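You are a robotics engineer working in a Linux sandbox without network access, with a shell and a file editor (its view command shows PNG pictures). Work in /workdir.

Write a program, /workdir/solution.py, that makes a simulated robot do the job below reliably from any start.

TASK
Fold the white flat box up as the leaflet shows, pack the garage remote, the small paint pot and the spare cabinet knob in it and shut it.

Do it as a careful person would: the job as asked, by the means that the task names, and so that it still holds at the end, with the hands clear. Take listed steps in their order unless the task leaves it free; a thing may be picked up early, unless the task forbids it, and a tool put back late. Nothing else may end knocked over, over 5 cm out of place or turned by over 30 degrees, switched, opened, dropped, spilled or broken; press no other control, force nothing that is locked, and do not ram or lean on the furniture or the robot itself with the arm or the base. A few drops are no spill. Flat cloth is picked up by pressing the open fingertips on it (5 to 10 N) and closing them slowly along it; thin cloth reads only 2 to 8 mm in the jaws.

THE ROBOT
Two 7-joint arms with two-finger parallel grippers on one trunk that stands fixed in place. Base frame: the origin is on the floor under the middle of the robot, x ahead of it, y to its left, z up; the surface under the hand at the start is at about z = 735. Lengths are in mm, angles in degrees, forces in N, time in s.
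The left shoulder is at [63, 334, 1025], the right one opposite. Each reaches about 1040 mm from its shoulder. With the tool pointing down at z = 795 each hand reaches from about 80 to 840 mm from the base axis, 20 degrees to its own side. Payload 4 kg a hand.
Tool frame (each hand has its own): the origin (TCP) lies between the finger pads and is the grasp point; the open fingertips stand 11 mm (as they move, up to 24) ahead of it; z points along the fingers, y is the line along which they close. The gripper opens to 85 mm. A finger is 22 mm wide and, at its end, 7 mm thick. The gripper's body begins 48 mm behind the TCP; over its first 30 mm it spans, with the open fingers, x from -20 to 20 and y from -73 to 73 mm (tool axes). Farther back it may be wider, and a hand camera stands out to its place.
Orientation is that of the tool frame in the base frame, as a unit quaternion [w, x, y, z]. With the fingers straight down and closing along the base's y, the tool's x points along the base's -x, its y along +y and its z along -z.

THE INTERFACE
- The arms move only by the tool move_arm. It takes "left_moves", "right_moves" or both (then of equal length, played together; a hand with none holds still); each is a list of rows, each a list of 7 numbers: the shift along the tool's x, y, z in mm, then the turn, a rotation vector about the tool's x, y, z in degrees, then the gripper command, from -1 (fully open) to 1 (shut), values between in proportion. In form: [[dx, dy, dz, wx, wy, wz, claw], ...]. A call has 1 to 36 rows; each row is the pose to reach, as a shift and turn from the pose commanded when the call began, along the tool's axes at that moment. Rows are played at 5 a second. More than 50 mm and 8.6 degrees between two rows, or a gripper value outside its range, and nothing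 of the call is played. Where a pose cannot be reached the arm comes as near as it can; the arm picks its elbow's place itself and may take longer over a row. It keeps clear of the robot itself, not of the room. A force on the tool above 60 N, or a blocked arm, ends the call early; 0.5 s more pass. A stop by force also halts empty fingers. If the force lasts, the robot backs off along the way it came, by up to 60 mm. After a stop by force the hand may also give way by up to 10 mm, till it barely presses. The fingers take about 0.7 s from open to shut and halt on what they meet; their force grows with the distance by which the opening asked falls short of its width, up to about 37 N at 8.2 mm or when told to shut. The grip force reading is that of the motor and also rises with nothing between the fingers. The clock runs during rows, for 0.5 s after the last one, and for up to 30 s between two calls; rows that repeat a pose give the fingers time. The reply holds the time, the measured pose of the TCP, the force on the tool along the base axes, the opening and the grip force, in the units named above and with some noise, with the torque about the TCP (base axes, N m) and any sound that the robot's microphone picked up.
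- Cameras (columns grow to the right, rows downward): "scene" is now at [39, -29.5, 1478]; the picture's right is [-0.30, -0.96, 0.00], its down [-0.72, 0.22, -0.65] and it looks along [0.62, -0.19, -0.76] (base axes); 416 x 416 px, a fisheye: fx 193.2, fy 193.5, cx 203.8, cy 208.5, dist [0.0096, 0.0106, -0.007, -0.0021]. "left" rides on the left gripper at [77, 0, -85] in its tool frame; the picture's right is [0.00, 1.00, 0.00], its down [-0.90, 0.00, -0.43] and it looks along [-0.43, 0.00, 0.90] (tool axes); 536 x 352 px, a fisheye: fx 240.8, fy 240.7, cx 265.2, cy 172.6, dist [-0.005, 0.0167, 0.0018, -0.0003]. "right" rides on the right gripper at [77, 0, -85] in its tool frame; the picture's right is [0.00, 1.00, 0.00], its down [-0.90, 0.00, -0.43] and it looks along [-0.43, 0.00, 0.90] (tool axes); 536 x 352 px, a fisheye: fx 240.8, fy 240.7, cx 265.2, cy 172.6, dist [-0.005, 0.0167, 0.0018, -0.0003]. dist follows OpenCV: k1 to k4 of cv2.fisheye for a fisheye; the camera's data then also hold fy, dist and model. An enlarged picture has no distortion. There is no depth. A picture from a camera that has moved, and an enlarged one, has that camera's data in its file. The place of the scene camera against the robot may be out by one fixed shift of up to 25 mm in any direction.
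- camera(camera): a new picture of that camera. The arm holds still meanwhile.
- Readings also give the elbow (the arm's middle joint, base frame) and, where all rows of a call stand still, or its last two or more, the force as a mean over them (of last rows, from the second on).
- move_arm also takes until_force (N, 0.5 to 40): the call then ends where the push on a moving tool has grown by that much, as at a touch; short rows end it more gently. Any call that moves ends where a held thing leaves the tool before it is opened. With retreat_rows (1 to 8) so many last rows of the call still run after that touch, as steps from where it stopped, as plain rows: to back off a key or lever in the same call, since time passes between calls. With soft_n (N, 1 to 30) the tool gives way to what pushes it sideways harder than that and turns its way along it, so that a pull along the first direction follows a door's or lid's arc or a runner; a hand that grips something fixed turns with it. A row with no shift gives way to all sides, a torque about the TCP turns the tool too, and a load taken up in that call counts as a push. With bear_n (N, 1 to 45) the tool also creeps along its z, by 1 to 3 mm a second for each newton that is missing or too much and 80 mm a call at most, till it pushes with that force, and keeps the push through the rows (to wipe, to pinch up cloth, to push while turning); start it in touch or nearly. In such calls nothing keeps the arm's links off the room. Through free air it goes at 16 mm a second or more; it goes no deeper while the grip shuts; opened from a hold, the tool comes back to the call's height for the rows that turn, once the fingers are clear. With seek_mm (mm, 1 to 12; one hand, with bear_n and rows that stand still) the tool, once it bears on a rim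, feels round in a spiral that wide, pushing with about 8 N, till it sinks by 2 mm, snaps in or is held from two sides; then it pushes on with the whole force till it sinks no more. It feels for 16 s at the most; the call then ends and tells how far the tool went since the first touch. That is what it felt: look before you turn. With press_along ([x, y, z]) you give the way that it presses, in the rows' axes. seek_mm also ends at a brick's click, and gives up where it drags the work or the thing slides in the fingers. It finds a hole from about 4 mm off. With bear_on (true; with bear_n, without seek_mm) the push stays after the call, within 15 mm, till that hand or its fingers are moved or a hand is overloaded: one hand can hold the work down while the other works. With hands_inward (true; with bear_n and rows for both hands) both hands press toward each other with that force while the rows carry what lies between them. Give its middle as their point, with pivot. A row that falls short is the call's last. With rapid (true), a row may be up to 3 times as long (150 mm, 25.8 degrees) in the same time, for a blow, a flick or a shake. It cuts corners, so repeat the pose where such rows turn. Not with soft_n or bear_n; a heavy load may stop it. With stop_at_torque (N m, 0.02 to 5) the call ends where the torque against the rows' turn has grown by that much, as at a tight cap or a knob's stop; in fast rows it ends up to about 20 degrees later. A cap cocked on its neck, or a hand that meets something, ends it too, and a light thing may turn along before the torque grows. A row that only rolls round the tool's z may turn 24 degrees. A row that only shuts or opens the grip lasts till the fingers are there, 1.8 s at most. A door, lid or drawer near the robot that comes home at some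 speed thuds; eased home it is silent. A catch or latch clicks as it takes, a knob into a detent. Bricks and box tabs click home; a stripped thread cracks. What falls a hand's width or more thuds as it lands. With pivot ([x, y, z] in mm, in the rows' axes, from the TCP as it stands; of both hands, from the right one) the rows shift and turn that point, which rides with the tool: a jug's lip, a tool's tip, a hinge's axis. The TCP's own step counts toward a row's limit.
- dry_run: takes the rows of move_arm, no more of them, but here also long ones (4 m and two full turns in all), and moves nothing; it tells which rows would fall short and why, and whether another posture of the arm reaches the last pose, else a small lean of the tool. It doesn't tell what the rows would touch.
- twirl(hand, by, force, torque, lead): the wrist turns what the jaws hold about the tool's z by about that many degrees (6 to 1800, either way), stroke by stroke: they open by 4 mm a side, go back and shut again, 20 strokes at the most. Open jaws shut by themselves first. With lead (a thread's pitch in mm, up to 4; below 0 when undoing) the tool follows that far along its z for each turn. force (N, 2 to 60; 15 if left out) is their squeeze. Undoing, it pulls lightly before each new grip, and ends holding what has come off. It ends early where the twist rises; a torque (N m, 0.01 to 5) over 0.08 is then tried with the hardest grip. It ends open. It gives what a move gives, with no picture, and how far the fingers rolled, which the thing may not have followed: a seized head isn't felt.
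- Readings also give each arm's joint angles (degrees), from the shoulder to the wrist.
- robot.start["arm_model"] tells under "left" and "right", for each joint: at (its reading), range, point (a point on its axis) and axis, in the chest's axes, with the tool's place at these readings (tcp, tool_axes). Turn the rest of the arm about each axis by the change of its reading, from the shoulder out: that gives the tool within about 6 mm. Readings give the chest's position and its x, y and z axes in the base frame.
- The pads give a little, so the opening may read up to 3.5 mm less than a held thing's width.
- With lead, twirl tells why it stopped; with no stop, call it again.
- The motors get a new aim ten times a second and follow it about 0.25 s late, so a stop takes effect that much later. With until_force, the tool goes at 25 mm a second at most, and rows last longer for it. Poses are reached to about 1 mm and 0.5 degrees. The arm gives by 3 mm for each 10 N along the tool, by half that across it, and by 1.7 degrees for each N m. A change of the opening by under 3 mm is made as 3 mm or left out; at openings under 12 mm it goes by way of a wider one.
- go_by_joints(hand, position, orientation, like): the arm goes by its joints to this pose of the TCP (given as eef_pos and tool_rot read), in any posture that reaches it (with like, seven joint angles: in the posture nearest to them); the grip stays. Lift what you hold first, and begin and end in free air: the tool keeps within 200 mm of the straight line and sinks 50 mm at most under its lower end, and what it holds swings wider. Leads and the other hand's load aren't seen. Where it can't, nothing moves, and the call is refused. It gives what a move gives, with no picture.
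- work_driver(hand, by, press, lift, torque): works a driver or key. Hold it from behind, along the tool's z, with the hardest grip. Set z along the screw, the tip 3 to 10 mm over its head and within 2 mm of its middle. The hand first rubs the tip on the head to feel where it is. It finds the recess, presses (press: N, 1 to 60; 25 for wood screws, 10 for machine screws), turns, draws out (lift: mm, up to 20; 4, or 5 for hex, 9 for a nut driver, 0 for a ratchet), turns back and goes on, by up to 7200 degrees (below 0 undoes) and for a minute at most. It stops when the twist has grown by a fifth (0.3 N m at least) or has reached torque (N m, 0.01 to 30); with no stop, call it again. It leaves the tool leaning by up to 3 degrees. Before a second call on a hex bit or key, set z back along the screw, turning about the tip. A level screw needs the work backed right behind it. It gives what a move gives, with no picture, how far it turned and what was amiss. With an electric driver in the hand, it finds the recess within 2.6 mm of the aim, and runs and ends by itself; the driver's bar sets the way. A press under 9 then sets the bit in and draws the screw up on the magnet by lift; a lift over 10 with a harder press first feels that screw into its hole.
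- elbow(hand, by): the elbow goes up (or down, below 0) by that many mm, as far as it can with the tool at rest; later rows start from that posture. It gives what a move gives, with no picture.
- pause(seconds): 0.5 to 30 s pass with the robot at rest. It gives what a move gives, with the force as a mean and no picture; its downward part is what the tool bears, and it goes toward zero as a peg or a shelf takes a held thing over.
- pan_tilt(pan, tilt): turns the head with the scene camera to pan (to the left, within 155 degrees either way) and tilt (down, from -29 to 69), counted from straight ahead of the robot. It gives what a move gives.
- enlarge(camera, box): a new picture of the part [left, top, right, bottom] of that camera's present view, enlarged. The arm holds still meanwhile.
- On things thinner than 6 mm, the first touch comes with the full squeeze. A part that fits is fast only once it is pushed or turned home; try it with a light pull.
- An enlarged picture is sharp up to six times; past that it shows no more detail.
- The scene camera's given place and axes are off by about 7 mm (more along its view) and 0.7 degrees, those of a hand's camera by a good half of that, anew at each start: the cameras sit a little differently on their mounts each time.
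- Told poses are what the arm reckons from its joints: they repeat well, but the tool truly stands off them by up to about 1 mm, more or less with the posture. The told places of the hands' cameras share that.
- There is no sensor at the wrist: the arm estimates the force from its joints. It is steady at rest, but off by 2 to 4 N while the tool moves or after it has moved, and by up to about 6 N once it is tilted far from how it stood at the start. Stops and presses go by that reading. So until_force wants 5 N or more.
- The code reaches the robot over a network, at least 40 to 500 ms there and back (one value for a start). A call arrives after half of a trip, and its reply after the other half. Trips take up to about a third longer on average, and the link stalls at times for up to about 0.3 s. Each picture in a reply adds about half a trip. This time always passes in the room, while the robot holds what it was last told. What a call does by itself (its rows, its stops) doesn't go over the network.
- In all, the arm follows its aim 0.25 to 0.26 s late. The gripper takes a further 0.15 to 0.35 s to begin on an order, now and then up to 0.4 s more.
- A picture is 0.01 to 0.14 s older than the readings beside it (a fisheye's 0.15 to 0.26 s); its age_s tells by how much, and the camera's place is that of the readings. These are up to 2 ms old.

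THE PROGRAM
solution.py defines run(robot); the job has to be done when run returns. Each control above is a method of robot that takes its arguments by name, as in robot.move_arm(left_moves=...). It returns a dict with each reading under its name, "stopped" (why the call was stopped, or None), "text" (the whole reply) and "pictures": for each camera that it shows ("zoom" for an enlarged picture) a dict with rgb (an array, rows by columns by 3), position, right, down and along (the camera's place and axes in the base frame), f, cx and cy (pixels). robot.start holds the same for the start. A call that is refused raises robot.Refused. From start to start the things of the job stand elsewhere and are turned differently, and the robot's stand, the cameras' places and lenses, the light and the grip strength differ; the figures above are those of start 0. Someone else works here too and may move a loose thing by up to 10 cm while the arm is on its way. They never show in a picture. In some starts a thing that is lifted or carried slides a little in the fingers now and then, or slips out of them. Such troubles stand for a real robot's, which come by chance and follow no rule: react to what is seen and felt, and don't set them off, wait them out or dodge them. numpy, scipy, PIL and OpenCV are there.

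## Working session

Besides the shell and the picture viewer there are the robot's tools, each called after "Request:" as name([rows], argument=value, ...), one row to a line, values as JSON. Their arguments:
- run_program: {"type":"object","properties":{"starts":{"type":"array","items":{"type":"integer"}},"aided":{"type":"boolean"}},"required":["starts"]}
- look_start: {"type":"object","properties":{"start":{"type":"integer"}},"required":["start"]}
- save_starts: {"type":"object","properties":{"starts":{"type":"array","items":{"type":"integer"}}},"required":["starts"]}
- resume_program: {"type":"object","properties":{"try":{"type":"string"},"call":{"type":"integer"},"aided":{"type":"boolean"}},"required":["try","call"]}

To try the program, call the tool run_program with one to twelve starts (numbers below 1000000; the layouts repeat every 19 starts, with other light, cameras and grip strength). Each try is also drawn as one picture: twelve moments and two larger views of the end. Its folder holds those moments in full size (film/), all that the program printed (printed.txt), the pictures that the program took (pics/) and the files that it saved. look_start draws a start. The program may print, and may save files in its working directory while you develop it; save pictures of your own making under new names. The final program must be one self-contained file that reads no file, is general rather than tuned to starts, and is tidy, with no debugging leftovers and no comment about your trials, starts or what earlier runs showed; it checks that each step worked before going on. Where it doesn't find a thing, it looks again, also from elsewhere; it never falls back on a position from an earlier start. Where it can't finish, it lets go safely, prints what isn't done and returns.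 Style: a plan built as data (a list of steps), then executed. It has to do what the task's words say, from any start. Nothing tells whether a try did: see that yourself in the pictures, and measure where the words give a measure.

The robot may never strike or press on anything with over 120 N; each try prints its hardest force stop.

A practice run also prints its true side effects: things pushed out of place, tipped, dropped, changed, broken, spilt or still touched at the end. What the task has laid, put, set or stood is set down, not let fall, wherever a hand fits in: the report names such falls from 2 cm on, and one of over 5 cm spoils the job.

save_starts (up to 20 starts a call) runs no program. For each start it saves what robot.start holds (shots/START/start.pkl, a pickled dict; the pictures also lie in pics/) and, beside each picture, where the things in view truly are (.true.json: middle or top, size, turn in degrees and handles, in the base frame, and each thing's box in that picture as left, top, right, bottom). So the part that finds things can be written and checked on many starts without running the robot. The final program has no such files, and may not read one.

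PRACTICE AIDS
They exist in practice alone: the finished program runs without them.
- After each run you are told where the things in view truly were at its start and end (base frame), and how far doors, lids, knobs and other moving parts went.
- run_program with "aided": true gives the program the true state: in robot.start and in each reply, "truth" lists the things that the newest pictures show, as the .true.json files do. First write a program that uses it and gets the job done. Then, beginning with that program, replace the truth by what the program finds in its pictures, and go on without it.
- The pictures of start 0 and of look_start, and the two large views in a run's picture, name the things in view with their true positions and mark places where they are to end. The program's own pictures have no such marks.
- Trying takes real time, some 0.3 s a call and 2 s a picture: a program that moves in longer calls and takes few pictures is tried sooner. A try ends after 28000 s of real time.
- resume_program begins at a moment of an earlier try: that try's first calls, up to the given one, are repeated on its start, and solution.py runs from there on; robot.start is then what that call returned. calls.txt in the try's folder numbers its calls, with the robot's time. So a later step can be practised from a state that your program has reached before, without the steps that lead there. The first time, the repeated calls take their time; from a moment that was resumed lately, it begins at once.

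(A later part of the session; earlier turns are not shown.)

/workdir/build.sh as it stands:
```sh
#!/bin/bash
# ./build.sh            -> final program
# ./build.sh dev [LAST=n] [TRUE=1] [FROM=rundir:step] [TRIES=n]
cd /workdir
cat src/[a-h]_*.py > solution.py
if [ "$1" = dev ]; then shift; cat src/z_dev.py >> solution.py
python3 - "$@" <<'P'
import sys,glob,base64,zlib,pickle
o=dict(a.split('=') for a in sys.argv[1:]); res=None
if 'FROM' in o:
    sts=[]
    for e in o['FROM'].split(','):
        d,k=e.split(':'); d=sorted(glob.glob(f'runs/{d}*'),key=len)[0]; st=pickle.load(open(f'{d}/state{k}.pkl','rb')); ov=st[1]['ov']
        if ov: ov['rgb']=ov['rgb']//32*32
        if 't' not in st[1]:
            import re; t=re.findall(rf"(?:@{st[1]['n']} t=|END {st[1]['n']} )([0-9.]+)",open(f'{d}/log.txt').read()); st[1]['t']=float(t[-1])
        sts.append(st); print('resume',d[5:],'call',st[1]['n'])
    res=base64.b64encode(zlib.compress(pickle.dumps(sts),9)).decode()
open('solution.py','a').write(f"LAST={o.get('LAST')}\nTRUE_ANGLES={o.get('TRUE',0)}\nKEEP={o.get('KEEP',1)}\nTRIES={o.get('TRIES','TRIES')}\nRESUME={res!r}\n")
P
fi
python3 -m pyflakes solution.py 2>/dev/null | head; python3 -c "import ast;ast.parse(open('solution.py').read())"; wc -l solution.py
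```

```bash
cd /workdir && cat src/f_things.py src/h_plan.py src/z_dev.py
```

```text
# ------------------------------------------------------------ moving things

LEANS = [(0, 0), (12, 0), (-12, 0), (24, 0), (-24, 0)] + [(pitch, roll) for pitch in (0, 15, -15) for roll in (8, -8)]


def see_thing(job, name, hand, xy, on_card):
    """Look from above at a place on the table or on the card; the thing's patch, if it is near there."""
    thing, grid = THINGS[name], Grid(xy - 150, xy + 150, 1)
    over = Frame(*xy, heading(xy - SHOULDER[hand])).pose((-35, 0, 120), down(0), 85)
    if clearance(job, over) < 10:
        over = over.shifted(170 * Z)
    job.arms.travel({hand: within_reach(hand, over)}, max(job.headroom(), over.p[2] - TABLE))
    view = job.hand_view(hand)
    mask = grid.sample([view], "foreign", thing.middle) > 0.5
    if on_card:
        mask &= off_the_card(view, grid, thing.middle)
        for other in job.packed:
            mask &= grid.distance(grid.fill([footprint(job, other)])) > 5
        if job.latched:
            mask &= grid.fill([job.box.frame.point([(x, y, 0) for x in (-84, 84) for y in (-86, 81)])]) > 0
    else:
        mask &= job.from_box(grid, view.place()[0], thing.middle) > 4
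    return pick_blob(name, find_blobs([view], grid, mask, thing.middle))


def footprint(job, name):
    """The corners of a thing's place in the box."""
    thing = THINGS[name]
    spot = job.box.frame.child(*thing.spot, thing.jaws)
    return spot.point([(x * thing.width / 2, y * thing.length / 2, 0) for x in (-1, 1) for y in (-1, 1)])


def hand_for(job, xy):
    return "left" if xy[1] > job.box.frame.origin[1] - 60 else "right"


def find_thing(job, name):
    """Find a thing on the table with the head, then with a hand.  Failing that, look for it
    on the card, where it may have slipped, and sweep the table with the hands."""
    job.survey()
    middle = MAP.xy[job.table].mean(axis=0)
    places = [(job.things[name].xy, False)] if name in job.things else []
    places += [(job.box.frame.point((0, y, 0))[:2], True) for y in ((0,) if job.latched else (0, 140, -240))]
    places += [(middle + (x, y), False) for y in (430, 250, -300, -470) for x in (-190, 30)]
    for xy, on_card in places:
        hand = hand_for(job, xy)
        blob = see_thing(job, name, hand, xy, on_card)
        if blob and np.linalg.norm(blob.xy - xy) > 40:
            blob = see_thing(job, name, hand, blob.xy, on_card)
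        if blob:
            job.things[name] = blob
            return hand, blob
        job.park()
    raise Trouble(f"the {name} is not seen")


def standing(job):
    """Where raised panels are, as a mask on MAP."""
    return MAP.fill(outline for outline in job.box.outlines() if outline[:, 2].max() > TABLE + 10)


def clearance(job, pose):
    """Room between the gripper's body or camera and what stands on the table."""
    body = [(0, 73, -50), (0, -73, -50), (95, 25, -90), (95, -25, -90), (-58, 0, -95), (0, 0, -200)]
    return MAP.at(MAP.distance(job.fixtures), pose.p + np.array(body) @ pose.axes.T).min()


def choose_grasp(job, name, hand, blob, jaws_after):
    """The grasp that leaves the most room and suits the arm, and the tool axes for setting the thing down
    with its short side along `jaws_after` (None: as it was)."""
    thing, arms = THINGS[name], job.arms
    off_card = MAP.distance(MAP.fill(job.box.outlines()))
    off_obstacles = MAP.distance(standing(job) | MAP.fill(footprint(job, other) for other in job.packed))
    neighbours = [(other.xy, other.length / 2) for key, other in job.things.items() if key != name]
    options = []
    for turn in range(0, 360, 30 if name == "small paint pot" else 90):
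        span = thing.length if turn % 180 else thing.width
        for pitch, roll in LEANS:
            axes = down(blob.across + 90 + turn) @ rot(Y, pitch) @ rot(X, roll)
            fingers = [blob.xy + side * (span / 2 + 14) * axes[:2, 1] for side in (-1, 1)]
            floor = CARD * (MAP.at(off_card, fingers).min() < 14)
            height = max(thing.grip, floor + 2 + tip_drop(axes, span))
            pose = Frame(*blob.xy, 0).pose(axes[:, 2] * vec(8, 8, 0) + height * Z, axes, span)
            room = min([MAP.at(off_obstacles, fingers).min()]
                       + [np.linalg.norm(finger - xy) - radius for finger in fingers for xy, radius in neighbours])
            joint = arms.roll_between(hand, arms.aim[hand], pose, arms.reading[f"{hand}_joint angles"][6])[1]
            cost = (abs(pitch) + 3 * abs(roll) + 3 * out_of_reach(hand, pose) + 4 * max(0, 22 - room) + 3 * floor
                    + max(0, 45 - clearance(job, pose)) + max(0, abs(joint) - 140) + abs(joint) / 40
                    + 2 * (span - thing.width))
            options.append((cost, pose, blob.across + 90 + turn, pitch))
    _, pose, camera, pitch = min(options, key=lambda option: option[0])
    if jaws_after is not None:
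        turns = jaws_after + vec(90, -90) + 90 * (pose.gap > thing.width)
        camera = max(turns, key=lambda turn: cosd(turn) + 0.5 * cosd(turn - camera))
    return pose, down(camera) @ rot(Y, pitch)


def carry_way(job, start, goal):
    """The way from one point to another, by a corner if that keeps clearer of what is in between."""
    room = MAP.distance(job.fixtures | ~job.table | (standing(job) > 0))
    corners = MAP.xy[::7, ::7].reshape(-1, 1, 2)
    t = np.linspace(0, 1, 14)[:, None]
    cost = 0
    for end in (start, goal):
        length = np.linalg.norm(corners[:, 0] - end, axis=1)
        tight = np.maximum(0, 95 - MAP.at(room, end + (corners - end) * t))
        cost = cost + length * (1 + (tight ** 2).mean(axis=1) / 150)
    return [start, corners[cost.argmin(), 0], goal]


def in_tray(job, point):
    return job.latched and np.abs(job.box.frame.local(vec(*point[:2], TABLE))).max() < 85


def pick_up(job, name, hand, grasp):
    arms = job.arms
    wide = grasp.opened(min(85, grasp.gap + (14 if in_tray(job, grasp.p) else 26)))
    job.travel(**{hand: wide.shifted(60 * Z)})
    if arms.go(hand, wide, mm=5, until_force=9):
        arms.rise(hand, 60)
        raise Trouble(f"a finger met something beside the {name}")
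    arms.go(hand, grasp.opened(grasp.gap + 10), *[grasp.opened(0)] * 6)
    job.carrying = hand, name
    arms.rise(hand, 12, mm=4)
    check_hold(job)


def check_hold(job):
    hand, name = job.carrying
    if job.arms.pose(hand).gap < 6:
        job.carrying = None
        job.arms.rise(hand, 70)
        raise Trouble(f"the {name} is not in the fingers")


def set_down(job, height):
    """Lower the held thing till it bears, at about this height of the TCP, and let go of it."""
    (hand, name), arms = job.carrying, job.arms
    aim = arms.aim[hand]
    arms.go(hand, aim.shifted(min(0, height + 14 - aim.p[2]) * Z), mm=10, until_force=12)
    arms.go(hand, aim.shifted((height - 8 - aim.p[2]) * Z), mm=1.5, until_force=5)
    rest = arms.pose(hand).p[2]
    job.carrying = None
    free = arms.aim[hand].opened(min(85, arms.pose(hand).gap + 12))
    arms.go(hand, *[free] * 5, free.shifted(20 * Z), mm=8)
    arms.rise(hand, 70)
    return rest - height


def carry(job, hand, name, grasp, axes, way, heights):
    """Take the held thing along a way, turning it to the given tool axes meanwhile;
    `heights` is how far over the table its base goes at each point."""
    arms, start = job.arms, job.arms.aim[hand]
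    offset = (grasp.p - vec(*way[0], TABLE)) @ grasp.axes
    end = Pose(vec(*way[-1], TABLE) + axes @ offset, axes, start.gap)
    roll, _ = arms.roll_between(hand, start, end, arms.reading[f"{hand}_joint angles"][6])
    (lean0, roll0), (lean1, _) = lean_and_roll(start.axes), lean_and_roll(axes)
    gone = np.cumsum([0, *np.linalg.norm(np.diff(way, axis=0), axis=1) + 1e-3])
    for k in range(1, len(way)):
        poses = []
        for s in np.linspace(gone[k - 1], gone[k], 5):
            t = s / gone[-1]
            turned = rot(lean0 + (lean1 - lean0) * t, 1) @ down(roll0 + roll * t)
            base = vec(*(np.interp(s, gone, np.array(way)[:, i]) for i in (0, 1)), TABLE + heights[k])
            poses.append(Pose(base + turned @ offset, turned, start.gap))
        arms.go(hand, *poses, mm=24)
        check_hold(job)
    return end.p[2]


def work_area(job):
    """Where the blank and the fingers will pass, as a mask on MAP."""
    blank = Box(job.box.frame, {})
    stations = list(job.stations.values())
    outlines = [outline for t in np.linspace(0, 1, 9) for outline in
                blank.moved(Frame(*(blank.frame.place + (stations[0].place - blank.frame.place) * t))).outlines()]
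    area = MAP.distance(MAP.fill(outlines)) < 14
    for half, back, front in ((185, -325, 170), (115, -405, 245), (45, -450, 260)):
        corners = [(x, y, 0) for x in (-half, half) for y in (back, front)]
        area |= MAP.fill([np.concatenate([station.point(corners) for station in stations])]) > 0
    return area


def in_the_way(job):
    room = MAP.distance(work_area(job))
    return [name for name, blob in job.things.items() if MAP.at(room, blob.xy)[0] < blob.length / 2]


def make_room(job):
    """Move the things that lie in the work area to the nearest free places."""
    for name in in_the_way(job):
        hand, blob = find_thing(job, name)
        grasp, axes = choose_grasp(job, name, hand, blob, None)
        reach = np.linalg.norm(MAP.xy - SHOULDER[hand], axis=2)
        free = ((MAP.distance(work_area(job)) > blob.length / 2 + 18) & (MAP.distance(~job.table) > 75)
                & (MAP.distance(job.fixtures) > 115) & (reach > 310) & (reach < 640))
        for other, patch in job.things.items():
            if other != name:
                free &= np.linalg.norm(MAP.xy - patch.xy, axis=2) > 105
        if not free.any():
            raise Trouble(f"there is no free place for the {name}")
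        spot = MAP.xy[free][np.linalg.norm(MAP.xy[free] - blob.xy, axis=1).argmin()]
        pick_up(job, name, hand, grasp)
        set_down(job, carry(job, hand, name, grasp, axes, carry_way(job, blob.xy, spot), (0, 34, 34)))
    job.look()
    job.survey()


def pack(job, name):
    """Carry a thing low to the box, lift it over the wall and set it down on its spot."""
    thing, frame = THINGS[name], job.box.frame
    hand, blob = find_thing(job, name)
    grasp, axes = choose_grasp(job, name, hand, blob, frame.turn + thing.jaws)
    spot = frame.point((*thing.spot, 0))[:2]
    if in_tray(job, blob.xy):
        way, heights = [blob.xy, spot], (0, 34)
    else:
        gate = frame.point((0, 165, 0) if frame.local(vec(*blob.xy, TABLE))[1] > 0 else (160, 0, 0))[:2]
        way, heights = carry_way(job, blob.xy, gate) + [spot], (0, 34, 34, 72)
    pick_up(job, name, hand, grasp)
    if set_down(job, carry(job, hand, name, grasp, axes, way, heights) + CARD) < 14:
        job.packed.add(name)
    job.look()
# ------------------------------------------------------------------ the plan

Step = namedtuple("Step", "what action done")
TRIES = 4


def rests(name, low, high):
    return lambda job: low <= job.box.angles[name] <= high


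def is_shut(job):
    return abs(job.box.angles["back wall"] - 90) < 7 and lid_swing(job) > 176


PLAN = [
    Step("clear the view", lambda job, attempt: clear_view(job), lambda job: job.overview is not None),
    Step("find the blank", lambda job, attempt: find_blank(job), lambda job: job.box is not None),
    Step("make room round the blank", lambda job, attempt: make_room(job), lambda job: not in_the_way(job)),
    *[Step(f"raise the {end} side", lambda job, attempt, end=end: raise_side(job, end, attempt),
           rests(f"{end} side", 83.5, 100)) for end in ENDS],
    *[Step(f"turn the {end} {wall} ear in", lambda job, attempt, end=end, wall=wall: turn_ear(job, end, wall, attempt),
           rests(f"{end} {wall} ear", 89, 110)) for end in ("far", "near") for wall in ("front", "back")],
    Step("raise the front wall and roll the inner wall home", close_front, lambda job: job.latched),
    Step("raise the back wall and the lid", raise_back, rests("back wall", 12, 95)),
    *[Step(f"fold the {name} in", lambda job, attempt, name=name: crease_lid_part(job, name, attempt),
           rests(name, low, 110)) for name, low in (("near wing", 89.5), ("far wing", 89.5), ("flap", 40))],
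    *[Step(f"pack the {name}", lambda job, attempt, name=name: pack(job, name),
           lambda job, name=name: name in job.packed) for name in THINGS],
    Step("shut the lid", shut_lid, is_shut),
]


def let_go(job):
    """Set down what is held, open the fingers a little and take the hands away."""
    arms = job.arms
    if job.carrying:
        set_down(job, TABLE + 15)
    for hand in HANDS:
        if np.linalg.norm(arms.aim[hand].p - HOME[hand].p) > 5:
            arms.aim_here(hand)
            loose = arms.aim[hand].opened(min(85, arms.pose(hand).gap + 12))
            arms.go(hand, *[loose] * 4, loose.shifted(-60 * loose.axes[:, 2]), mm=10)
    job.park()


def carry_out(job, step):
    for attempt in range(TRIES):
        if step.done(job):
            return True
        try:
            step.action(job, attempt)
        except Trouble as trouble:
            print(f"{step.what}: {trouble}")
            try:
                let_go(job)
                if job.box:
                    job.look()
            except Trouble as further:
                print(f"{step.what}: {further}")
    return step.done(job)


def run(robot):
    job = Job(robot)
    for number, step in enumerate(PLAN):
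        if not carry_out(job, step):
            print("Not done:", "; ".join(left.what for left in PLAN[number:]))
            return
    print("The box is folded, packed and shut.")


# ======== dev layer (never in the final program) ========
import pickle, builtins, traceback, time, os
_log=open('log.txt','a')
def log(*a): builtins.print(*a,file=_log); _log.flush()
def print(*a): log('PRINT',*a); builtins.print(*a)
SH={'near side':('right side','Ns'),'far side':('left side','Fs'),'near front ear':('right front ear','Nf'),'far front ear':('left front ear','Ff'),'near back ear':('right back ear','Nb'),'far back ear':('left back ear','Fb'),'front wall':('front wall','FW'),'wall top':('wall top','WT'),'inner wall':('inner wall','IW'),'back wall':('back wall','BW'),'lid':('lid','Lid'),'flap':('lid flap','Fl'),'far wing':('left lid wing','Fw'),'near wing':('right lid wing','Nw')}
class D: n=0; T={}; seen={}; fresh=set(); job=None; views=[]; t=0
def fmt(v,d=1): return ','.join(f'{x:.{d}f}' for x in v)
def _truth(r):
    D.fresh=set()
    for t in r.get('truth') or []:
        n=t['name'].replace('white flat box ','').replace('white flat ',''); D.T[n]=t; D.fresh.add(n)
def _changes():
    o=''
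    for k,(tn,sh) in SH.items():
        if tn in D.fresh:
            a=round(D.T[tn]['now'])
            if abs(a-D.seen.get(k,0))>1: o+=f' {sh}={a}'; D.seen[k]=a
    for n in ('box',*THINGS):
        if n in D.fresh:
            t=D.T[n]; v=np.r_[t['centre'],t['tilt']]
            if np.abs(v-D.seen.get(n,0)).max()>2: o+=f" {n.split()[-1]}({fmt(t['centre'],0)} y{t['yaw']:.0f} t{t['tilt']})"; D.seen[n]=v
    return o
_call=Arms.call
def _dcall(self,name,**kw):
    D.n+=1; r=_call(self,name,**kw); _truth(r); D.t=r.get('t',D.t)
    skip=('stops so far','t:','left_','right_','chest','head pan','left joints allow','right joints allow')
    ex=' | '.join(l for l in r['text'].split('\n') if not l.startswith(skip)) if name not in('camera','enlarge') else ''
    ch=_changes(); hs=''
    if name in('move_arm','pause') and D.job and D.job.box:
        B=D.job.box.frame
        for h in HANDS:
            if h+'_moves' in kw or (name=='pause' and np.abs(self.force(h)).max()>4):
                m=self.pose(h); hs+=f" {h[0].upper()}({fmt(B.local(m.tip()))}) g{m.gap:.0f} F({fmt(self.force(h)@B.axes,0)})"
    fr=[f.name for f in traceback.extract_stack() if f.name not in('_dcall','move','go','run','carry_out','<lambda>','<module>','_drun','_dstep')][-2:]
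    if name not in('camera','enlarge') or ch: log(f"  [{D.n}] {'.'.join(fr)}{hs}{ch}"+(f' ## {ex}' if ex else ''))
    return r
Arms.call=_dcall
_vinit=View.__init__
def _dview(self,camera,picture,mounts):
    _vinit(self,camera,picture,mounts); j=D.job
    if j is not None and KEEP:
        os.makedirs('views',exist_ok=True)
        pickle.dump(dict(camera=camera,picture={k:v for k,v in picture.items()},mounts={k:v.copy() for k,v in mounts.items()},T=dict(D.T),box=j.box and (j.box.frame.place,j.box.angles)),open(f'views/{D.n:04d}.pkl','wb'))
View.__init__=_dview
_look=Job.look
def _dlook(self,*c):
    try: _look(self,*c)
    finally:
        b=self.box; o=f"LOOK [{D.n}] at({fmt(b.frame.place)})"
        if 'box' in D.T: o+=f" err({fmt(b.frame.place-[*D.T['box']['centre'][:2],wrap(D.T['box']['yaw']-180)])})"
        for k in list(c)+(['back wall','lid'] if self.back_raised else []):
            t=D.T.get(SH[k][0]); o+=f" {SH[k][1]}={b.angles[k]:.1f}"+(f"/{t['now']:.0f}"+('' if SH[k][0] in D.fresh else '?') if t else '')
            if t and SH[k][0] in D.fresh and TRUE_ANGLES and abs(t['now']-b.angles[k])>2.5: o+='!'; self.box=self.box.folded({k:t['now']})
        log(o)
Job.look=_dlook
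_survey=Job.survey
def _dsurvey(self):
    _survey(self); log(f'SURVEY [{D.n}]',' '.join(f"{n.split()[-1]}({fmt(b.xy,0)})" for n,b in self.things.items()))
Job.survey=_dsurvey
def _state(job):
    s={k:v for k,v in job.__dict__.items() if k not in('arms','overview','box','things','table','fixtures','stations')}
    s['stations']=job.stations and {k:v.place for k,v in job.stations.items()}
    s.update(aim={h:tuple(p) for h,p in job.arms.aim.items()},ov=job.overview and job.overview.picture,box=job.box and (job.box.frame.place,job.box.angles),n=D.n,t=D.t,
             things={k:tuple(v) for k,v in job.things.items()},masks=None if job.table is None else (np.packbits(job.table),np.packbits(job.fixtures)))
    return s
def _restore(job,s):
    s=dict(s); D.n=s.pop('n'); job.arms.aim={h:Pose(*p) for h,p in s.pop('aim').items()}; b=s.pop('box'); job.box=b and Box(Frame(*b[0]),b[1])
    job.things={k:Blob(*v) for k,v in s.pop('things').items()}; m=s.pop('masks'); ov=s.pop('ov'); job.__dict__.update(s)
    if m: job.table,job.fixtures=(np.unpackbits(x)[:MAP.shape[0]*MAP.shape[1]].reshape(MAP.shape)>0 for x in m)
    job.stations={k:Frame(*v) for k,v in s['stations'].items()} if s.get('stations') else None
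    if m and not job.stations: job.choose_stations()
    job.overview=ov and View('scene',ov,job.mounts)
def run(robot):
    job=D.job=Job(robot); _truth(robot.start); first=0
    if RESUME:
        import base64,zlib
        first,s=min(pickle.loads(zlib.decompress(base64.b64decode(RESUME))),key=lambda e:abs(e[1].get('t',0)-robot.start['t'])); s.pop('t',0); _restore(job,s)
    for number,step in list(enumerate(PLAN))[first:LAST]:
        log(f'STEP {number} {step.what} @{D.n} t={D.t}'); s=_state(job)
        if s['ov']: s['ov']={**s['ov'],'rgb':s['ov']['rgb']}
        pickle.dump((number,s),open(f'state{number}.pkl','wb'))
        try: ok=carry_out(job,step)
        except Exception: log('CRASH',traceback.format_exc()); return
        if not ok: print('Not done:',step.what); return
    pickle.dump((number+1,_state(job)),open(f'state{number+1}.pkl','wb'))
    log('END',D.n,D.t,' '.join(f"{sh}={D.T[tn]['now']:.0f}" for tn,sh in SH.values() if tn in D.T))
```

```bash
cd /workdir && cat src/g_fold.py
```

```text
# ------------------------------------------------------------------- folding

def slide(job, goal):
    """Draw the box to a place with fingertips pressed on it."""
    arms, start = job.arms, job.box.frame
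    if job.back_raised:
        grips = {"left": ((0, -10), down(0), 50)}
        goal = Frame(*goal.origin[:2], start.turn)
    else:
        grips = {"left": ((0, 177 if job.box.angles["front wall"] < 5 else 10), down(0, 10, 90), 0),
                 "right": ((0, -340), down(0, 10, 270), 0)}
    way = [Frame(*(start.place + (goal.place - start.place) * t)) for t in np.linspace(0, 1, 7)]

    def at(hand, frame, height):
        xy, axes, gap = grips[hand]
        pose = within_reach(hand, frame.pose((*xy, CARD), axes, gap))
        return pose.shifted((height + tip_drop(pose.axes, gap)) * Z)

    job.travel(**{hand: at(hand, start, 25) for hand in grips})
    arms.move({hand: [at(hand, start, 4)] for hand in grips}, mm=12)
    arms.move({hand: [at(hand, start, -4.5)] for hand in grips}, mm=3)
    arms.move({hand: [at(hand, frame, -4.5) for frame in way] for hand in grips}, mm=8)
    arms.move({hand: [arms.aim[hand]._replace(p=arms.pose(hand).p + up * Z) for up in (2, 30)] for hand in grips},
              mm=10)
    job.look()


def take_station(job, end):
    """Bring the box to where this end of it can be worked on."""
    for _ in range(4):
        goal = job.stations[end]
        off = goal.local(job.box.frame.origin)
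        if abs(off[0]) < 7 and abs(off[1]) < 20 and (job.back_raised or abs(job.box.frame.turn) < 2.5):
            return
        slide(job, goal)
    raise Trouble("the box does not come to its place")


def hold(job, hand, xy, axes, gap, newtons, height=CARD, sideways=(0, 0)):
    """Hold the box down with fingertips."""
    touching = job.box.frame.pose((*xy, height + tip_drop(axes, gap)), axes, gap)
    job.travel(**{hand: touching.shifted(25 * Z)})
    job.arms.press(hand, touching, job.box.frame.axes @ (*sideways, newtons))


def unhold(job, hand):
    job.arms.ease_off(hand)
    job.arms.rise(hand, 30)


class Rim:
    """Poses of two fingers, side by side, at a panel's free edge.

    The frame has its origin under the hinge and x toward the middle of the blank.
    `first` tells which finger meets the edge first, `flip` turns the hand's camera inward."""

    def __init__(self, frame, length, gap, y=0, first=1, flip=False):
        self.frame, self.length, self.gap, self.y, self.first, self.flip = frame, length, gap, y, first, flip

    def corner(self, finger):
        """The lower edge of a finger's inner face (finger 1, -1, or 0 for between them), in tool axes."""
        return vec(-11, finger * self.first * (self.gap / 2 + 6), 0) * (-1 if self.flip else 1)

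    def pose(self, x, z, yaw=0, roll=0, lean=0, finger=0):
        axes = rot(Z, yaw * self.first) @ rot(X, roll * self.first) @ down(0 if self.flip else 180, lean, 180)
        y = self.y + finger * self.first * (self.gap / 2 + 6)
        return self.frame.pose((x, y, z), axes, self.gap, self.corner(finger))

    def edge(self, angle):
        """x and z of the free edge, on the outer face."""
        return vec(-self.length * cosd(angle) - CARD / 2 * sind(angle),
                   CARD / 2 + self.length * sind(angle) - CARD / 2 * cosd(angle))

    def behind(self, angle, depth=14, lean=None):
        """Fingers against the outer face, their ends this far below the edge."""
        lean = np.clip(75 - angle, -15, 20) if lean is None else lean
        slope = max(angle, 90 - lean)
        return self.pose(*self.edge(angle) + depth * vec(cosd(slope), -sind(slope)), lean=lean)

    def on_top(self, angle):
        """Finger ends on the edge of a panel that leans far inward: their height sets its angle."""
        return self.pose(*self.edge(angle) + (9, -0.5))


def lift_edge(job, hand, rim, push, angle):
    """Get both fingers under a panel.  One presses on the cut edge and lifts it by friction,
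    the other slips under it."""
    arms, x = job.arms, -rim.length

    def first_finger(x, z):
        return rim.pose(x, z, -5, 0, 1, 1)

    def felt():
        return rim.frame.local(arms.pose(hand).opened(rim.gap).tip(rim.corner(1)))

    job.travel(**{hand: first_finger(x - 8, 25)})
    arms.go(hand, first_finger(x - 8, 4), mm=10)
    if angle * rim.length < 400:
        free = arms.force(hand)
        for outside in (4, 10):
            arms.go(hand, first_finger(x - outside, 5), first_finger(x - outside, -3), mm=3)
            table = max(felt()[2], 0.3)  # where the panel overhangs the table, nothing is felt
            if table < 1.7:
                break
        x, z = x + 0.4 * push, table - 2.5
        for _ in range(4):
            arms.go(hand, first_finger(x, z), mm=3)
            missing = push + ((arms.force(hand) - free) @ rim.frame.axes)[0]
            if missing < 1.5:
                break
            x += min(5, 1.1 * missing)
            z -= 2 * max(0, felt()[2] - table)
        if missing > push / 2 or felt()[0] > 9 - rim.length:
            raise Trouble("the finger does not feel the panel's edge")
        arms.go(hand, rim.pose(x, table + 5, -5, 3, 1, 1), rim.pose(x, table + 10, -5, 7, 3, 1),
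                rim.pose(x, table + 10, 0, 7, 3, 1), rim.pose(x, table + 3, 4, 7, 3, -1), mm=3)
    else:
        x += 6
        arms.go(hand, rim.pose(x - 14, 4, 4, 7, 9, -1))
    inward = ((0, 6, 9), (1, 10, 16), (2.5, 14, 22), (4, 18, 22), (6, 21, 22), (9, 23, 22), (12, 24, 22))
    arms.go(hand, *[rim.pose(x + dx * SIDE_HEIGHT / rim.length, z, 4 * (1 - i / 7), 7 * (1 - i / 7), lean, -1)
                    for i, (dx, z, lean) in enumerate(inward)], mm=6)


def overfold(job, hand, rim, name, angle, seconds, y_after):
    """Lift a panel and bend it well past upright for a while, as it springs back."""
    arms, y_before = job.arms, rim.y
    lift_edge(job, hand, rim, 12, job.box.angles[name])
    way = []
    for step in range(55, min(int(angle) + 4, 126), 5):
        rim.y = np.interp(step, [70, 105], [y_before, y_after])
        way.append(rim.behind(step, np.interp(step, [90, 130], [17, 12])))
    back = way[::-2]
    if angle > 125:
        pressed = [rim.on_top(step) for step in np.linspace(128, angle, 4)]
        way += [rim.behind(130, 4, -6)] + pressed
        back = pressed[::-1] + [rim.on_top(step).shifted(up * Z) for step, up in ((118, 0), (108, 2), (100, 5))]
    arms.go(hand, *way, mm=8)
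    if angle > 125:
        for _ in range(3):
            arms.go(hand, arms.aim[hand].shifted((way[-1].p - arms.pose(hand).p) * Z), mm=3)
            arms.wait(seconds // 3)
    else:
        arms.wait(seconds)
    arms.go(hand, *back, mm=12)
    arms.rise(hand, 40)


def raise_side(job, end, attempt):
    name, sx = f"{end} side", ENDS[end]
    take_station(job, end)
    hold(job, "right", (0, -50), down(270, 30, 270), 40, 35, sideways=(-4 * sx, 0))
    rim = Rim(job.box.frame.child(sx * SIDE_HINGE, 0, 90 + sx * 90), SIDE_HEIGHT, 46, sx * 21, sx, flip=True)
    nearly = job.box.angles[name] > 78
    overfold(job, "left", rim, name, *((120, 9) if nearly and attempt % 2 else (143 + nearly, 45)), -sx * 40)
    unhold(job, "right")
    job.box = job.box.folded({name: 87})
    job.look(name)
    for _ in range(6):
        if job.box.angles[name] > 100:  # its ears are wedged on the walls, and creep free
            job.arms.wait(30)
            job.look(name)
    job.look(f"{end} front ear", f"{end} back ear")


def turn_ear(job, end, wall, attempt):
    """Pinch an ear from above and swing it in, well past square."""
    name, sx, sy, arms = f"{end} {wall} ear", ENDS[end], 1 if wall == "front" else -1, job.arms
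    hand, holder = ("left", "right") if wall == "front" else ("right", "left")
    if end == "near" or abs(job.box.frame.origin[0] - job.stations["far"].origin[0]) > 40:
        take_station(job, end)
    hold(job, holder, (0, -200 if wall == "front" else 150), down(-sy * 90, 20, -sy * 90), 0, 15)

    def pinch(angle, gap, height=26):
        along = vec(-sx * sind(angle), sy * cosd(angle), 0)
        return job.box.frame.pose(vec(sx * SIDE_HINGE, sy * EAR_HINGE, height) + 44 * along,
                                  down(heading(-sx * along)), gap)

    now = job.box.angles[name]
    start, top = max(now, 0), 165 + 2 * attempt * (now > 70)
    outward = job.box.frame.axes @ (sx * X) * 44 * sind(start - now)
    job.travel(**{hand: pinch(start, 50, 70).shifted(outward)})
    arms.go(hand, pinch(start, 50).shifted(outward), mm=12)
    arms.go(hand, pinch(start, 20).shifted(outward / 2), *[pinch(start, 0)] * 4, mm=12)
    if not 1.2 < arms.reading[f"{hand}_finger_gap"] < 7:
        raise Trouble(f"the {name} is not between the fingers")
    arms.go(hand, *[pinch(angle, 0) for angle in np.linspace(start, top, 30)])
    arms.wait(10 if wall == "front" else 15)
    arms.go(hand, *[pinch(angle, 0) for angle in np.linspace(top, 95, 10)], pinch(95, 20), *[pinch(95, 30)] * 3,
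            pinch(95, 30, 75), mm=20)
    unhold(job, holder)
    job.box = job.box.folded({name: 93})
    job.look(name)


def inner_wall_point(front, top, inner, depth):
    """Y and Z of the inner wall's outer face, this far from its crease, at these three crease angles."""
    def way(angle):
        return vec(cosd(angle), sind(angle))

    return (vec(WALL_HINGE, CARD / 2) + WALL_HEIGHT * way(front) + WALL_TOP * way(front + top)
            + depth * way(front + top + inner) + CARD / 2 * way(front + top + inner - 90))


def raise_front(job):
    """Stand the front wall up with the inner wall straight above it."""
    arms, frame = job.arms, job.box.frame
    rim = Rim(frame.child(0, WALL_HINGE, -90), WALL_HEIGHT + WALL_TOP + INNER_HEIGHT, 30)
    lift_edge(job, "left", rim, 7, job.box.angles["front wall"])
    arms.go("left", *[rim.behind(angle, 16) for angle in range(30, 76, 5)], mm=8)

    def stick(angle, roll):
        axes = down(90 - roll)
        half = 11 * abs(axes[1, 0]) + 7 * abs(axes[1, 1])
        return frame.pose((0, WALL_HINGE + 95 * cosd(angle) + 1.7 + half, 95 * sind(angle)), axes)

    arms.go("left", *[stick(75, roll) for roll in (0, *range(0, 91, 15))])
    arms.go("left", *[stick(angle, 90) for angle in (80, 85, 90)], mm=6)


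def roll_inner_wall(job):
    """Bend the inner wall over the ears, then pinch it against the front wall till its tabs are past the floor."""
    arms, frame = job.arms, job.box.frame

    def stick(angles, depth=26, gap=0, dz=-3):
        y, z = inner_wall_point(*angles, depth)
        return frame.pose((0, y + 7 + gap / 2, z + dz), down(0), gap)

    def astride(angles, depth, dz):
        inside, z = inner_wall_point(*angles, depth)
        outside = 93 + 54 * cosd(angles[0]) + np.interp(z, [40, 54], [0, 6])
        return frame.pose((0, (inside + outside) / 2, z + dz), down(0), outside - inside)

    arms.go("left", stick((91, 10, 9), 34), mm=5)
    for pair in (((91, 25, 10), (91, 42, 10)), ((90, 55, 10), (89, 68, 10)), ((88, 80, 10), (88, 90, 12))):
        arms.go("left", *map(stick, pair), mm=4)
    arms.go("left", *[stick((87, 80, 8), 36, gap, 0) for gap in (0, 14, 30, 45, 54, 54, 54)], mm=20)
    for first, second, depth, dz in (((88, 86, 16), (88, 88, 26), 38, -2.5), ((88, 88, 36), (88, 88, 46), 42, -2.5),
                                     ((89, 88, 56), (89, 88, 64), 46, -1), ((89, 84, 74), (90, 80, 84), 46, 1)):
        arms.go("left", astride(first, depth, dz), *[astride(second, depth, dz)] * 3, mm=4)
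    pinch = astride((90, 74, 106), 46, 5).opened(0)
    arms.go("left", *[pinch] * 5)
    for _ in range(12):
        if arms.reading["left_finger_gap"] < 12:
            break
        arms.wait(5)
    arms.go("left", pinch.shifted(-12 * Z), *[pinch.opened(30)] * 4, pinch.opened(30).shifted(80 * Z), mm=20)


def close_front(job, attempt):
    hold(job, "right", (0, -40), down(270, 18, 270), 0, 25)
    raise_front(job)
    roll_inner_wall(job)
    unhold(job, "right")
    job.box = job.box.folded({"front wall": 90, "wall top": 85, "inner wall": 95})
    job.look()
    clicks = job.arms.clicks
    hold(job, "left", (0, 88), down(0), 0, 30, WALL_HEIGHT + CARD)
    unhold(job, "left")
    job.latched = job.arms.clicks > clicks
    if job.latched:
        job.box = job.box.folded({name: 90 for name in TRAY_PARTS})
    job.look("front wall")


def raise_back(job, attempt):
    """Lift the lid by its flap till the back wall stands, and let both sink back as far as they will."""
    arms = job.arms
    hold(job, "left", (0, -30), down(0, 15, 90), 0, 25)
    rim = Rim(job.box.frame.child(0, -WALL_HINGE, 90), WALL_HEIGHT + LID_LENGTH + FLAP_LENGTH, 30)
    lift_edge(job, "right", rim, 9, job.box.angles["back wall"])
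    way = [rim.behind(angle, 18 if angle < 35 else 22) for angle in (*range(12, 31, 3), *range(35, 96, 5))]
    arms.go("right", *way, mm=14)
    arms.go("right", *way[::-2], way[0].shifted(job.box.frame.axes @ (-30 * Y)), mm=24)
    unhold(job, "left")
    job.back_raised = True
    job.box = job.box.folded({"back wall": 35})
    job.look()


def lay_lid_flat(job, hand, y, axes, gap, sideways):
    """Press the lid down on the table and hold it there.  Returns the way the fingers came."""
    box = job.box

    def on_lid(part, above=0):
        laid = box.folded({name: box.angles[name] * part for name in ("back wall", "lid")})
        normal = laid.placed["lid"][0][:, 2] @ box.frame.axes
        drop = 11 * abs(axes[:, 0] @ normal) + (gap / 2 + 6.5) * abs(axes[:, 1] @ normal)
        return box.frame.pose(box.frame.local(laid.on("lid", (0, y, CARD + drop + above))), axes, gap)

    way = [on_lid(1, 20), *[on_lid(part, 2) for part in np.linspace(1, 0, 6)]]
    job.travel(**{hand: way[0]})
    job.arms.go(hand, *way, mm=10)
    job.arms.press(hand, on_lid(0), box.frame.axes @ (sideways, 0, 32))
    return way


def crease_lid_part(job, name, attempt):
    """Fold a wing or the flap in, with the lid held on the table."""
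    if name == "near wing":
        take_station(job, "near")
        hand, holder, grip = "left", "right", (-295, down(270, 30, 270), 40, 4)
        rim = Rim(job.box.frame.child(-WING_HINGE, -243, 0), WING_HEIGHT, 40, 0, -1, flip=True)
        angle, seconds, y_after = 154, 18, 35
    elif name == "far wing":
        take_station(job, "far")
        hand, holder, grip = "right", "left", (-180, down(90, 25, 90), 40, -4)
        rim = Rim(job.box.frame.child(WING_HINGE, -243, 180), WING_HEIGHT, 40, 0, -1, flip=True)
        angle, seconds, y_after = 154, 18, 22
    else:
        hand, holder, grip = "right", "left", (-180, down(90, 25, 90), 40, 0)
        rim = Rim(job.box.frame.child(0, -FLAP_HINGE, 90), FLAP_LENGTH, 40, -26)
        angle, seconds, y_after = 112, 0, 0
    way = lay_lid_flat(job, holder, *grip)
    overfold(job, hand, rim, name, angle + 3 * attempt * (job.box.angles[name] > angle - 80), seconds, y_after)
    job.arms.travel({hand: HOME[hand]}, job.headroom())
    job.arms.ease_off(holder)
    job.arms.go(holder, *way[::-1], mm=8)
    job.box = job.box.folded({name: angle - 60})
    job.look(name)


# ------------------------------------------------------------------ shutting

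def lid_axes(back, lid):
    """The lid's hinge, the way along the lid, and the normal of its inner face."""
    return (vec(0, -WALL_HINGE - WALL_HEIGHT * cosd(back), CARD / 2 + WALL_HEIGHT * sind(back)),
            vec(0, -cosd(back + lid), sind(back + lid)), vec(0, sind(back + lid), cosd(back + lid)))


def behind_lid(frame, back, lid, along, lean, push=0):
    """The right hand's shut fingers on the lid's outer face, this far from its hinge."""
    hinge, way, inward = lid_axes(back, lid)
    axes = down(270, lean, 270)
    return frame.pose(hinge + along * way - (CARD / 2 + 11 * abs(axes[:, 0] @ inward) - push) * inward, axes)


def lid_swing(job):
    return job.box.angles["back wall"] + job.box.angles["lid"]


def bend_lid_over(job):
    """With the tray held, stand the back wall up and bend the lid till the flap hangs over the front wall."""
    arms, frame = job.arms, job.box.frame
    hold(job, "left", (0, 80), down(90, 42, 90), 0, 22, WALL_HEIGHT + CARD)
    back, lid = job.box.angles["back wall"], job.box.angles["lid"]
    upright = max(back, 90 - lid)
    start = behind_lid(frame, back, lid, 148, 35, -12)
    job.travel(right=start.shifted(frame.axes @ (-90 * Y * (lid_swing(job) < 110))))
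    arms.go("right", start, *[behind_lid(frame, angle, lid, 148, 35) for angle in np.linspace(back, upright, 14)],
            behind_lid(frame, upright, lid, 32, 35), mm=15)
    arms.go("right", *[behind_lid(frame, 90, angle, 30, 35 - angle / 6, 2) for angle in range(20, 61, 10)
                       if angle >= min(lid, 60)], mm=3)
    arms.wait(60)  # the back wall's spring has to slacken, or it would push the tray away
    arms.ease_off("left")
    arms.go("left", arms.aim["left"].shifted(frame.axes @ (0, 30, 15)), mm=10)


def tuck_flap(job):
    """Push the flap in with one hand while the other lowers it behind the front wall."""
    arms, frame, push = job.arms, job.box.frame, 2

    def against_flap(lid, flap, depth, off):
        hinge, way, inward = lid_axes(90, lid)
        along, outward = way * cosd(flap) + inward * sind(flap), way * sind(flap) - inward * cosd(flap)
        return frame.pose(hinge + LID_LENGTH * way + depth * along + (CARD / 2 + off) * outward,
                          down(90, 35, 90), 0, (-11, 0, 0))

    arms.go("left", against_flap(60, 51, 24, 25), against_flap(60, 51, 24, 4), mm=10)
    for lid, *flap in ((62, 70, 26, -2), (63, 90, 26, -5), (64, 105, 26, -8), (65, 112, 24, -9), (68, 112, 22, -9),
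                       (72, 110, 20, -9), (76, 106, 18, -8), (79, 100, 16, -7), (83,), (86,), (86,)):
        arms.move({"left": [against_flap(lid + 2, *flap) if flap else arms.aim["left"]],
                   "right": [behind_lid(frame, 90, lid, 30, 25, push)]}, mm=2)
        short = (behind_lid(frame, 90, lid, 30, 25).p - arms.pose("right").p) @ frame.axes @ lid_axes(90, lid)[2]
        push = np.clip(push + short, 0, 10)
    tucked = arms.aim["left"]
    arms.go("left", tucked.shifted(frame.axes @ (0, 15, 3)), tucked.shifted(frame.axes @ (0, 25, 60)), mm=10)


def shut_lid(job, attempt):
    """Bring the lid down with its flap inside, and press it home till its creases have settled."""
    arms, frame, axes = job.arms, job.box.frame, down(90, 15, 90)

    def on_lid(height):
        return frame.pose((0, 60, height + tip_drop(axes, 0)), axes)

    if lid_swing(job) < 163:
        bend_lid_over(job)
        tuck_flap(job)
    else:
        job.travel(left=on_lid(115), right=behind_lid(frame, 90, 80, 30, 25, -10))
    if not arms.go("left", on_lid(115), mm=15, until_force=7):
        arms.move({"left": [on_lid(60)], "right": [behind_lid(frame, 90, 90, 30, 25, 4)]}, mm=3)
        arms.go("left", on_lid(53), mm=2, until_force=8)
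        arms.wait(30)
    arms.go("right", arms.aim["right"].shifted(frame.axes @ (0, -10, 100)), mm=8)
    arms.go("left", arms.aim["left"].shifted(frame.axes @ (0, 20, 70)), mm=4)
    job.park()
    arms.wait(15)
    job.look()
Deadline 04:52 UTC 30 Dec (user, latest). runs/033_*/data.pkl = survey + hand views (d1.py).
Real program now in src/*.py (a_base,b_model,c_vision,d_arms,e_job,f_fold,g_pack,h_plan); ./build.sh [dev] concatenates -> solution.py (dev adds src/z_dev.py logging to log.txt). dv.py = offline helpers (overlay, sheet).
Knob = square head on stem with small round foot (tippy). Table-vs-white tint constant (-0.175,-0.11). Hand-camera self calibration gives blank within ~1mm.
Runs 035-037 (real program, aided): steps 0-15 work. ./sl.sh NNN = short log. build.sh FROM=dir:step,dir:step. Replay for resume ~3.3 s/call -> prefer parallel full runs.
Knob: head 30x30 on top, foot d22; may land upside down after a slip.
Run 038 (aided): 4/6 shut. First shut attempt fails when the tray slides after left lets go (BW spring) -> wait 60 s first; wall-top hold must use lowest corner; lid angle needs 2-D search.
```

```bash
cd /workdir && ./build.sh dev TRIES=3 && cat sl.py
```

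```text
1655 solution.py
import sys,glob,re
for d in sorted(glob.glob(f'/workdir/runs/{sys.argv[1]}*')):
    o=[]; worst=0; lo=int(sys.argv[2]) if len(sys.argv)>2 else 0; st=0
    for l in open(d+'/log.txt'):
        l=l.strip()
        if l.startswith('STEP'): m=re.match(r'STEP (\d+).*@(\d+)',l); st=int(m[1]); o.append(f'|S{m[1]}@{m[2]}') if st>=lo else 0
        elif st<lo: continue
        elif l.startswith('LOOK'):
            m=re.search(r'err\(([^)]*)\)(.*)',l)
            if m:
                e=[abs(float(x)) for x in m[1].split(',')]; worst=max(worst,*e[:2])
                if max(e)>2: o.append('ERR('+m[1]+')')
                for k,a,b,x in re.findall(r'(\w+)=(-?[\d.]+)/(-?\d+)(!?)',m[2]):
                    if x or abs(float(a)-float(b))>2.5: o.append(f'{k}={a}/{b}!')
                    elif k[1:] in('s','w','l') or (k[1:] in 'fb' and float(b)>40 and abs(float(b)-93)>1.5) or (st==10 or st==17): o.append(f'{k}{b}')
            elif 'err' not in l: o.append(l[-40:])
        elif l.startswith(('PRINT','CRASH','END')) or 'Error' in l: o.append('<'+l.replace('PRINT ','')[:120]+'>')
    print(d.split('/')[-1],f'err{worst}',re.sub(r'(\|S\d+@\d+ )+(?=\|S)','',' '.join(o)))
```

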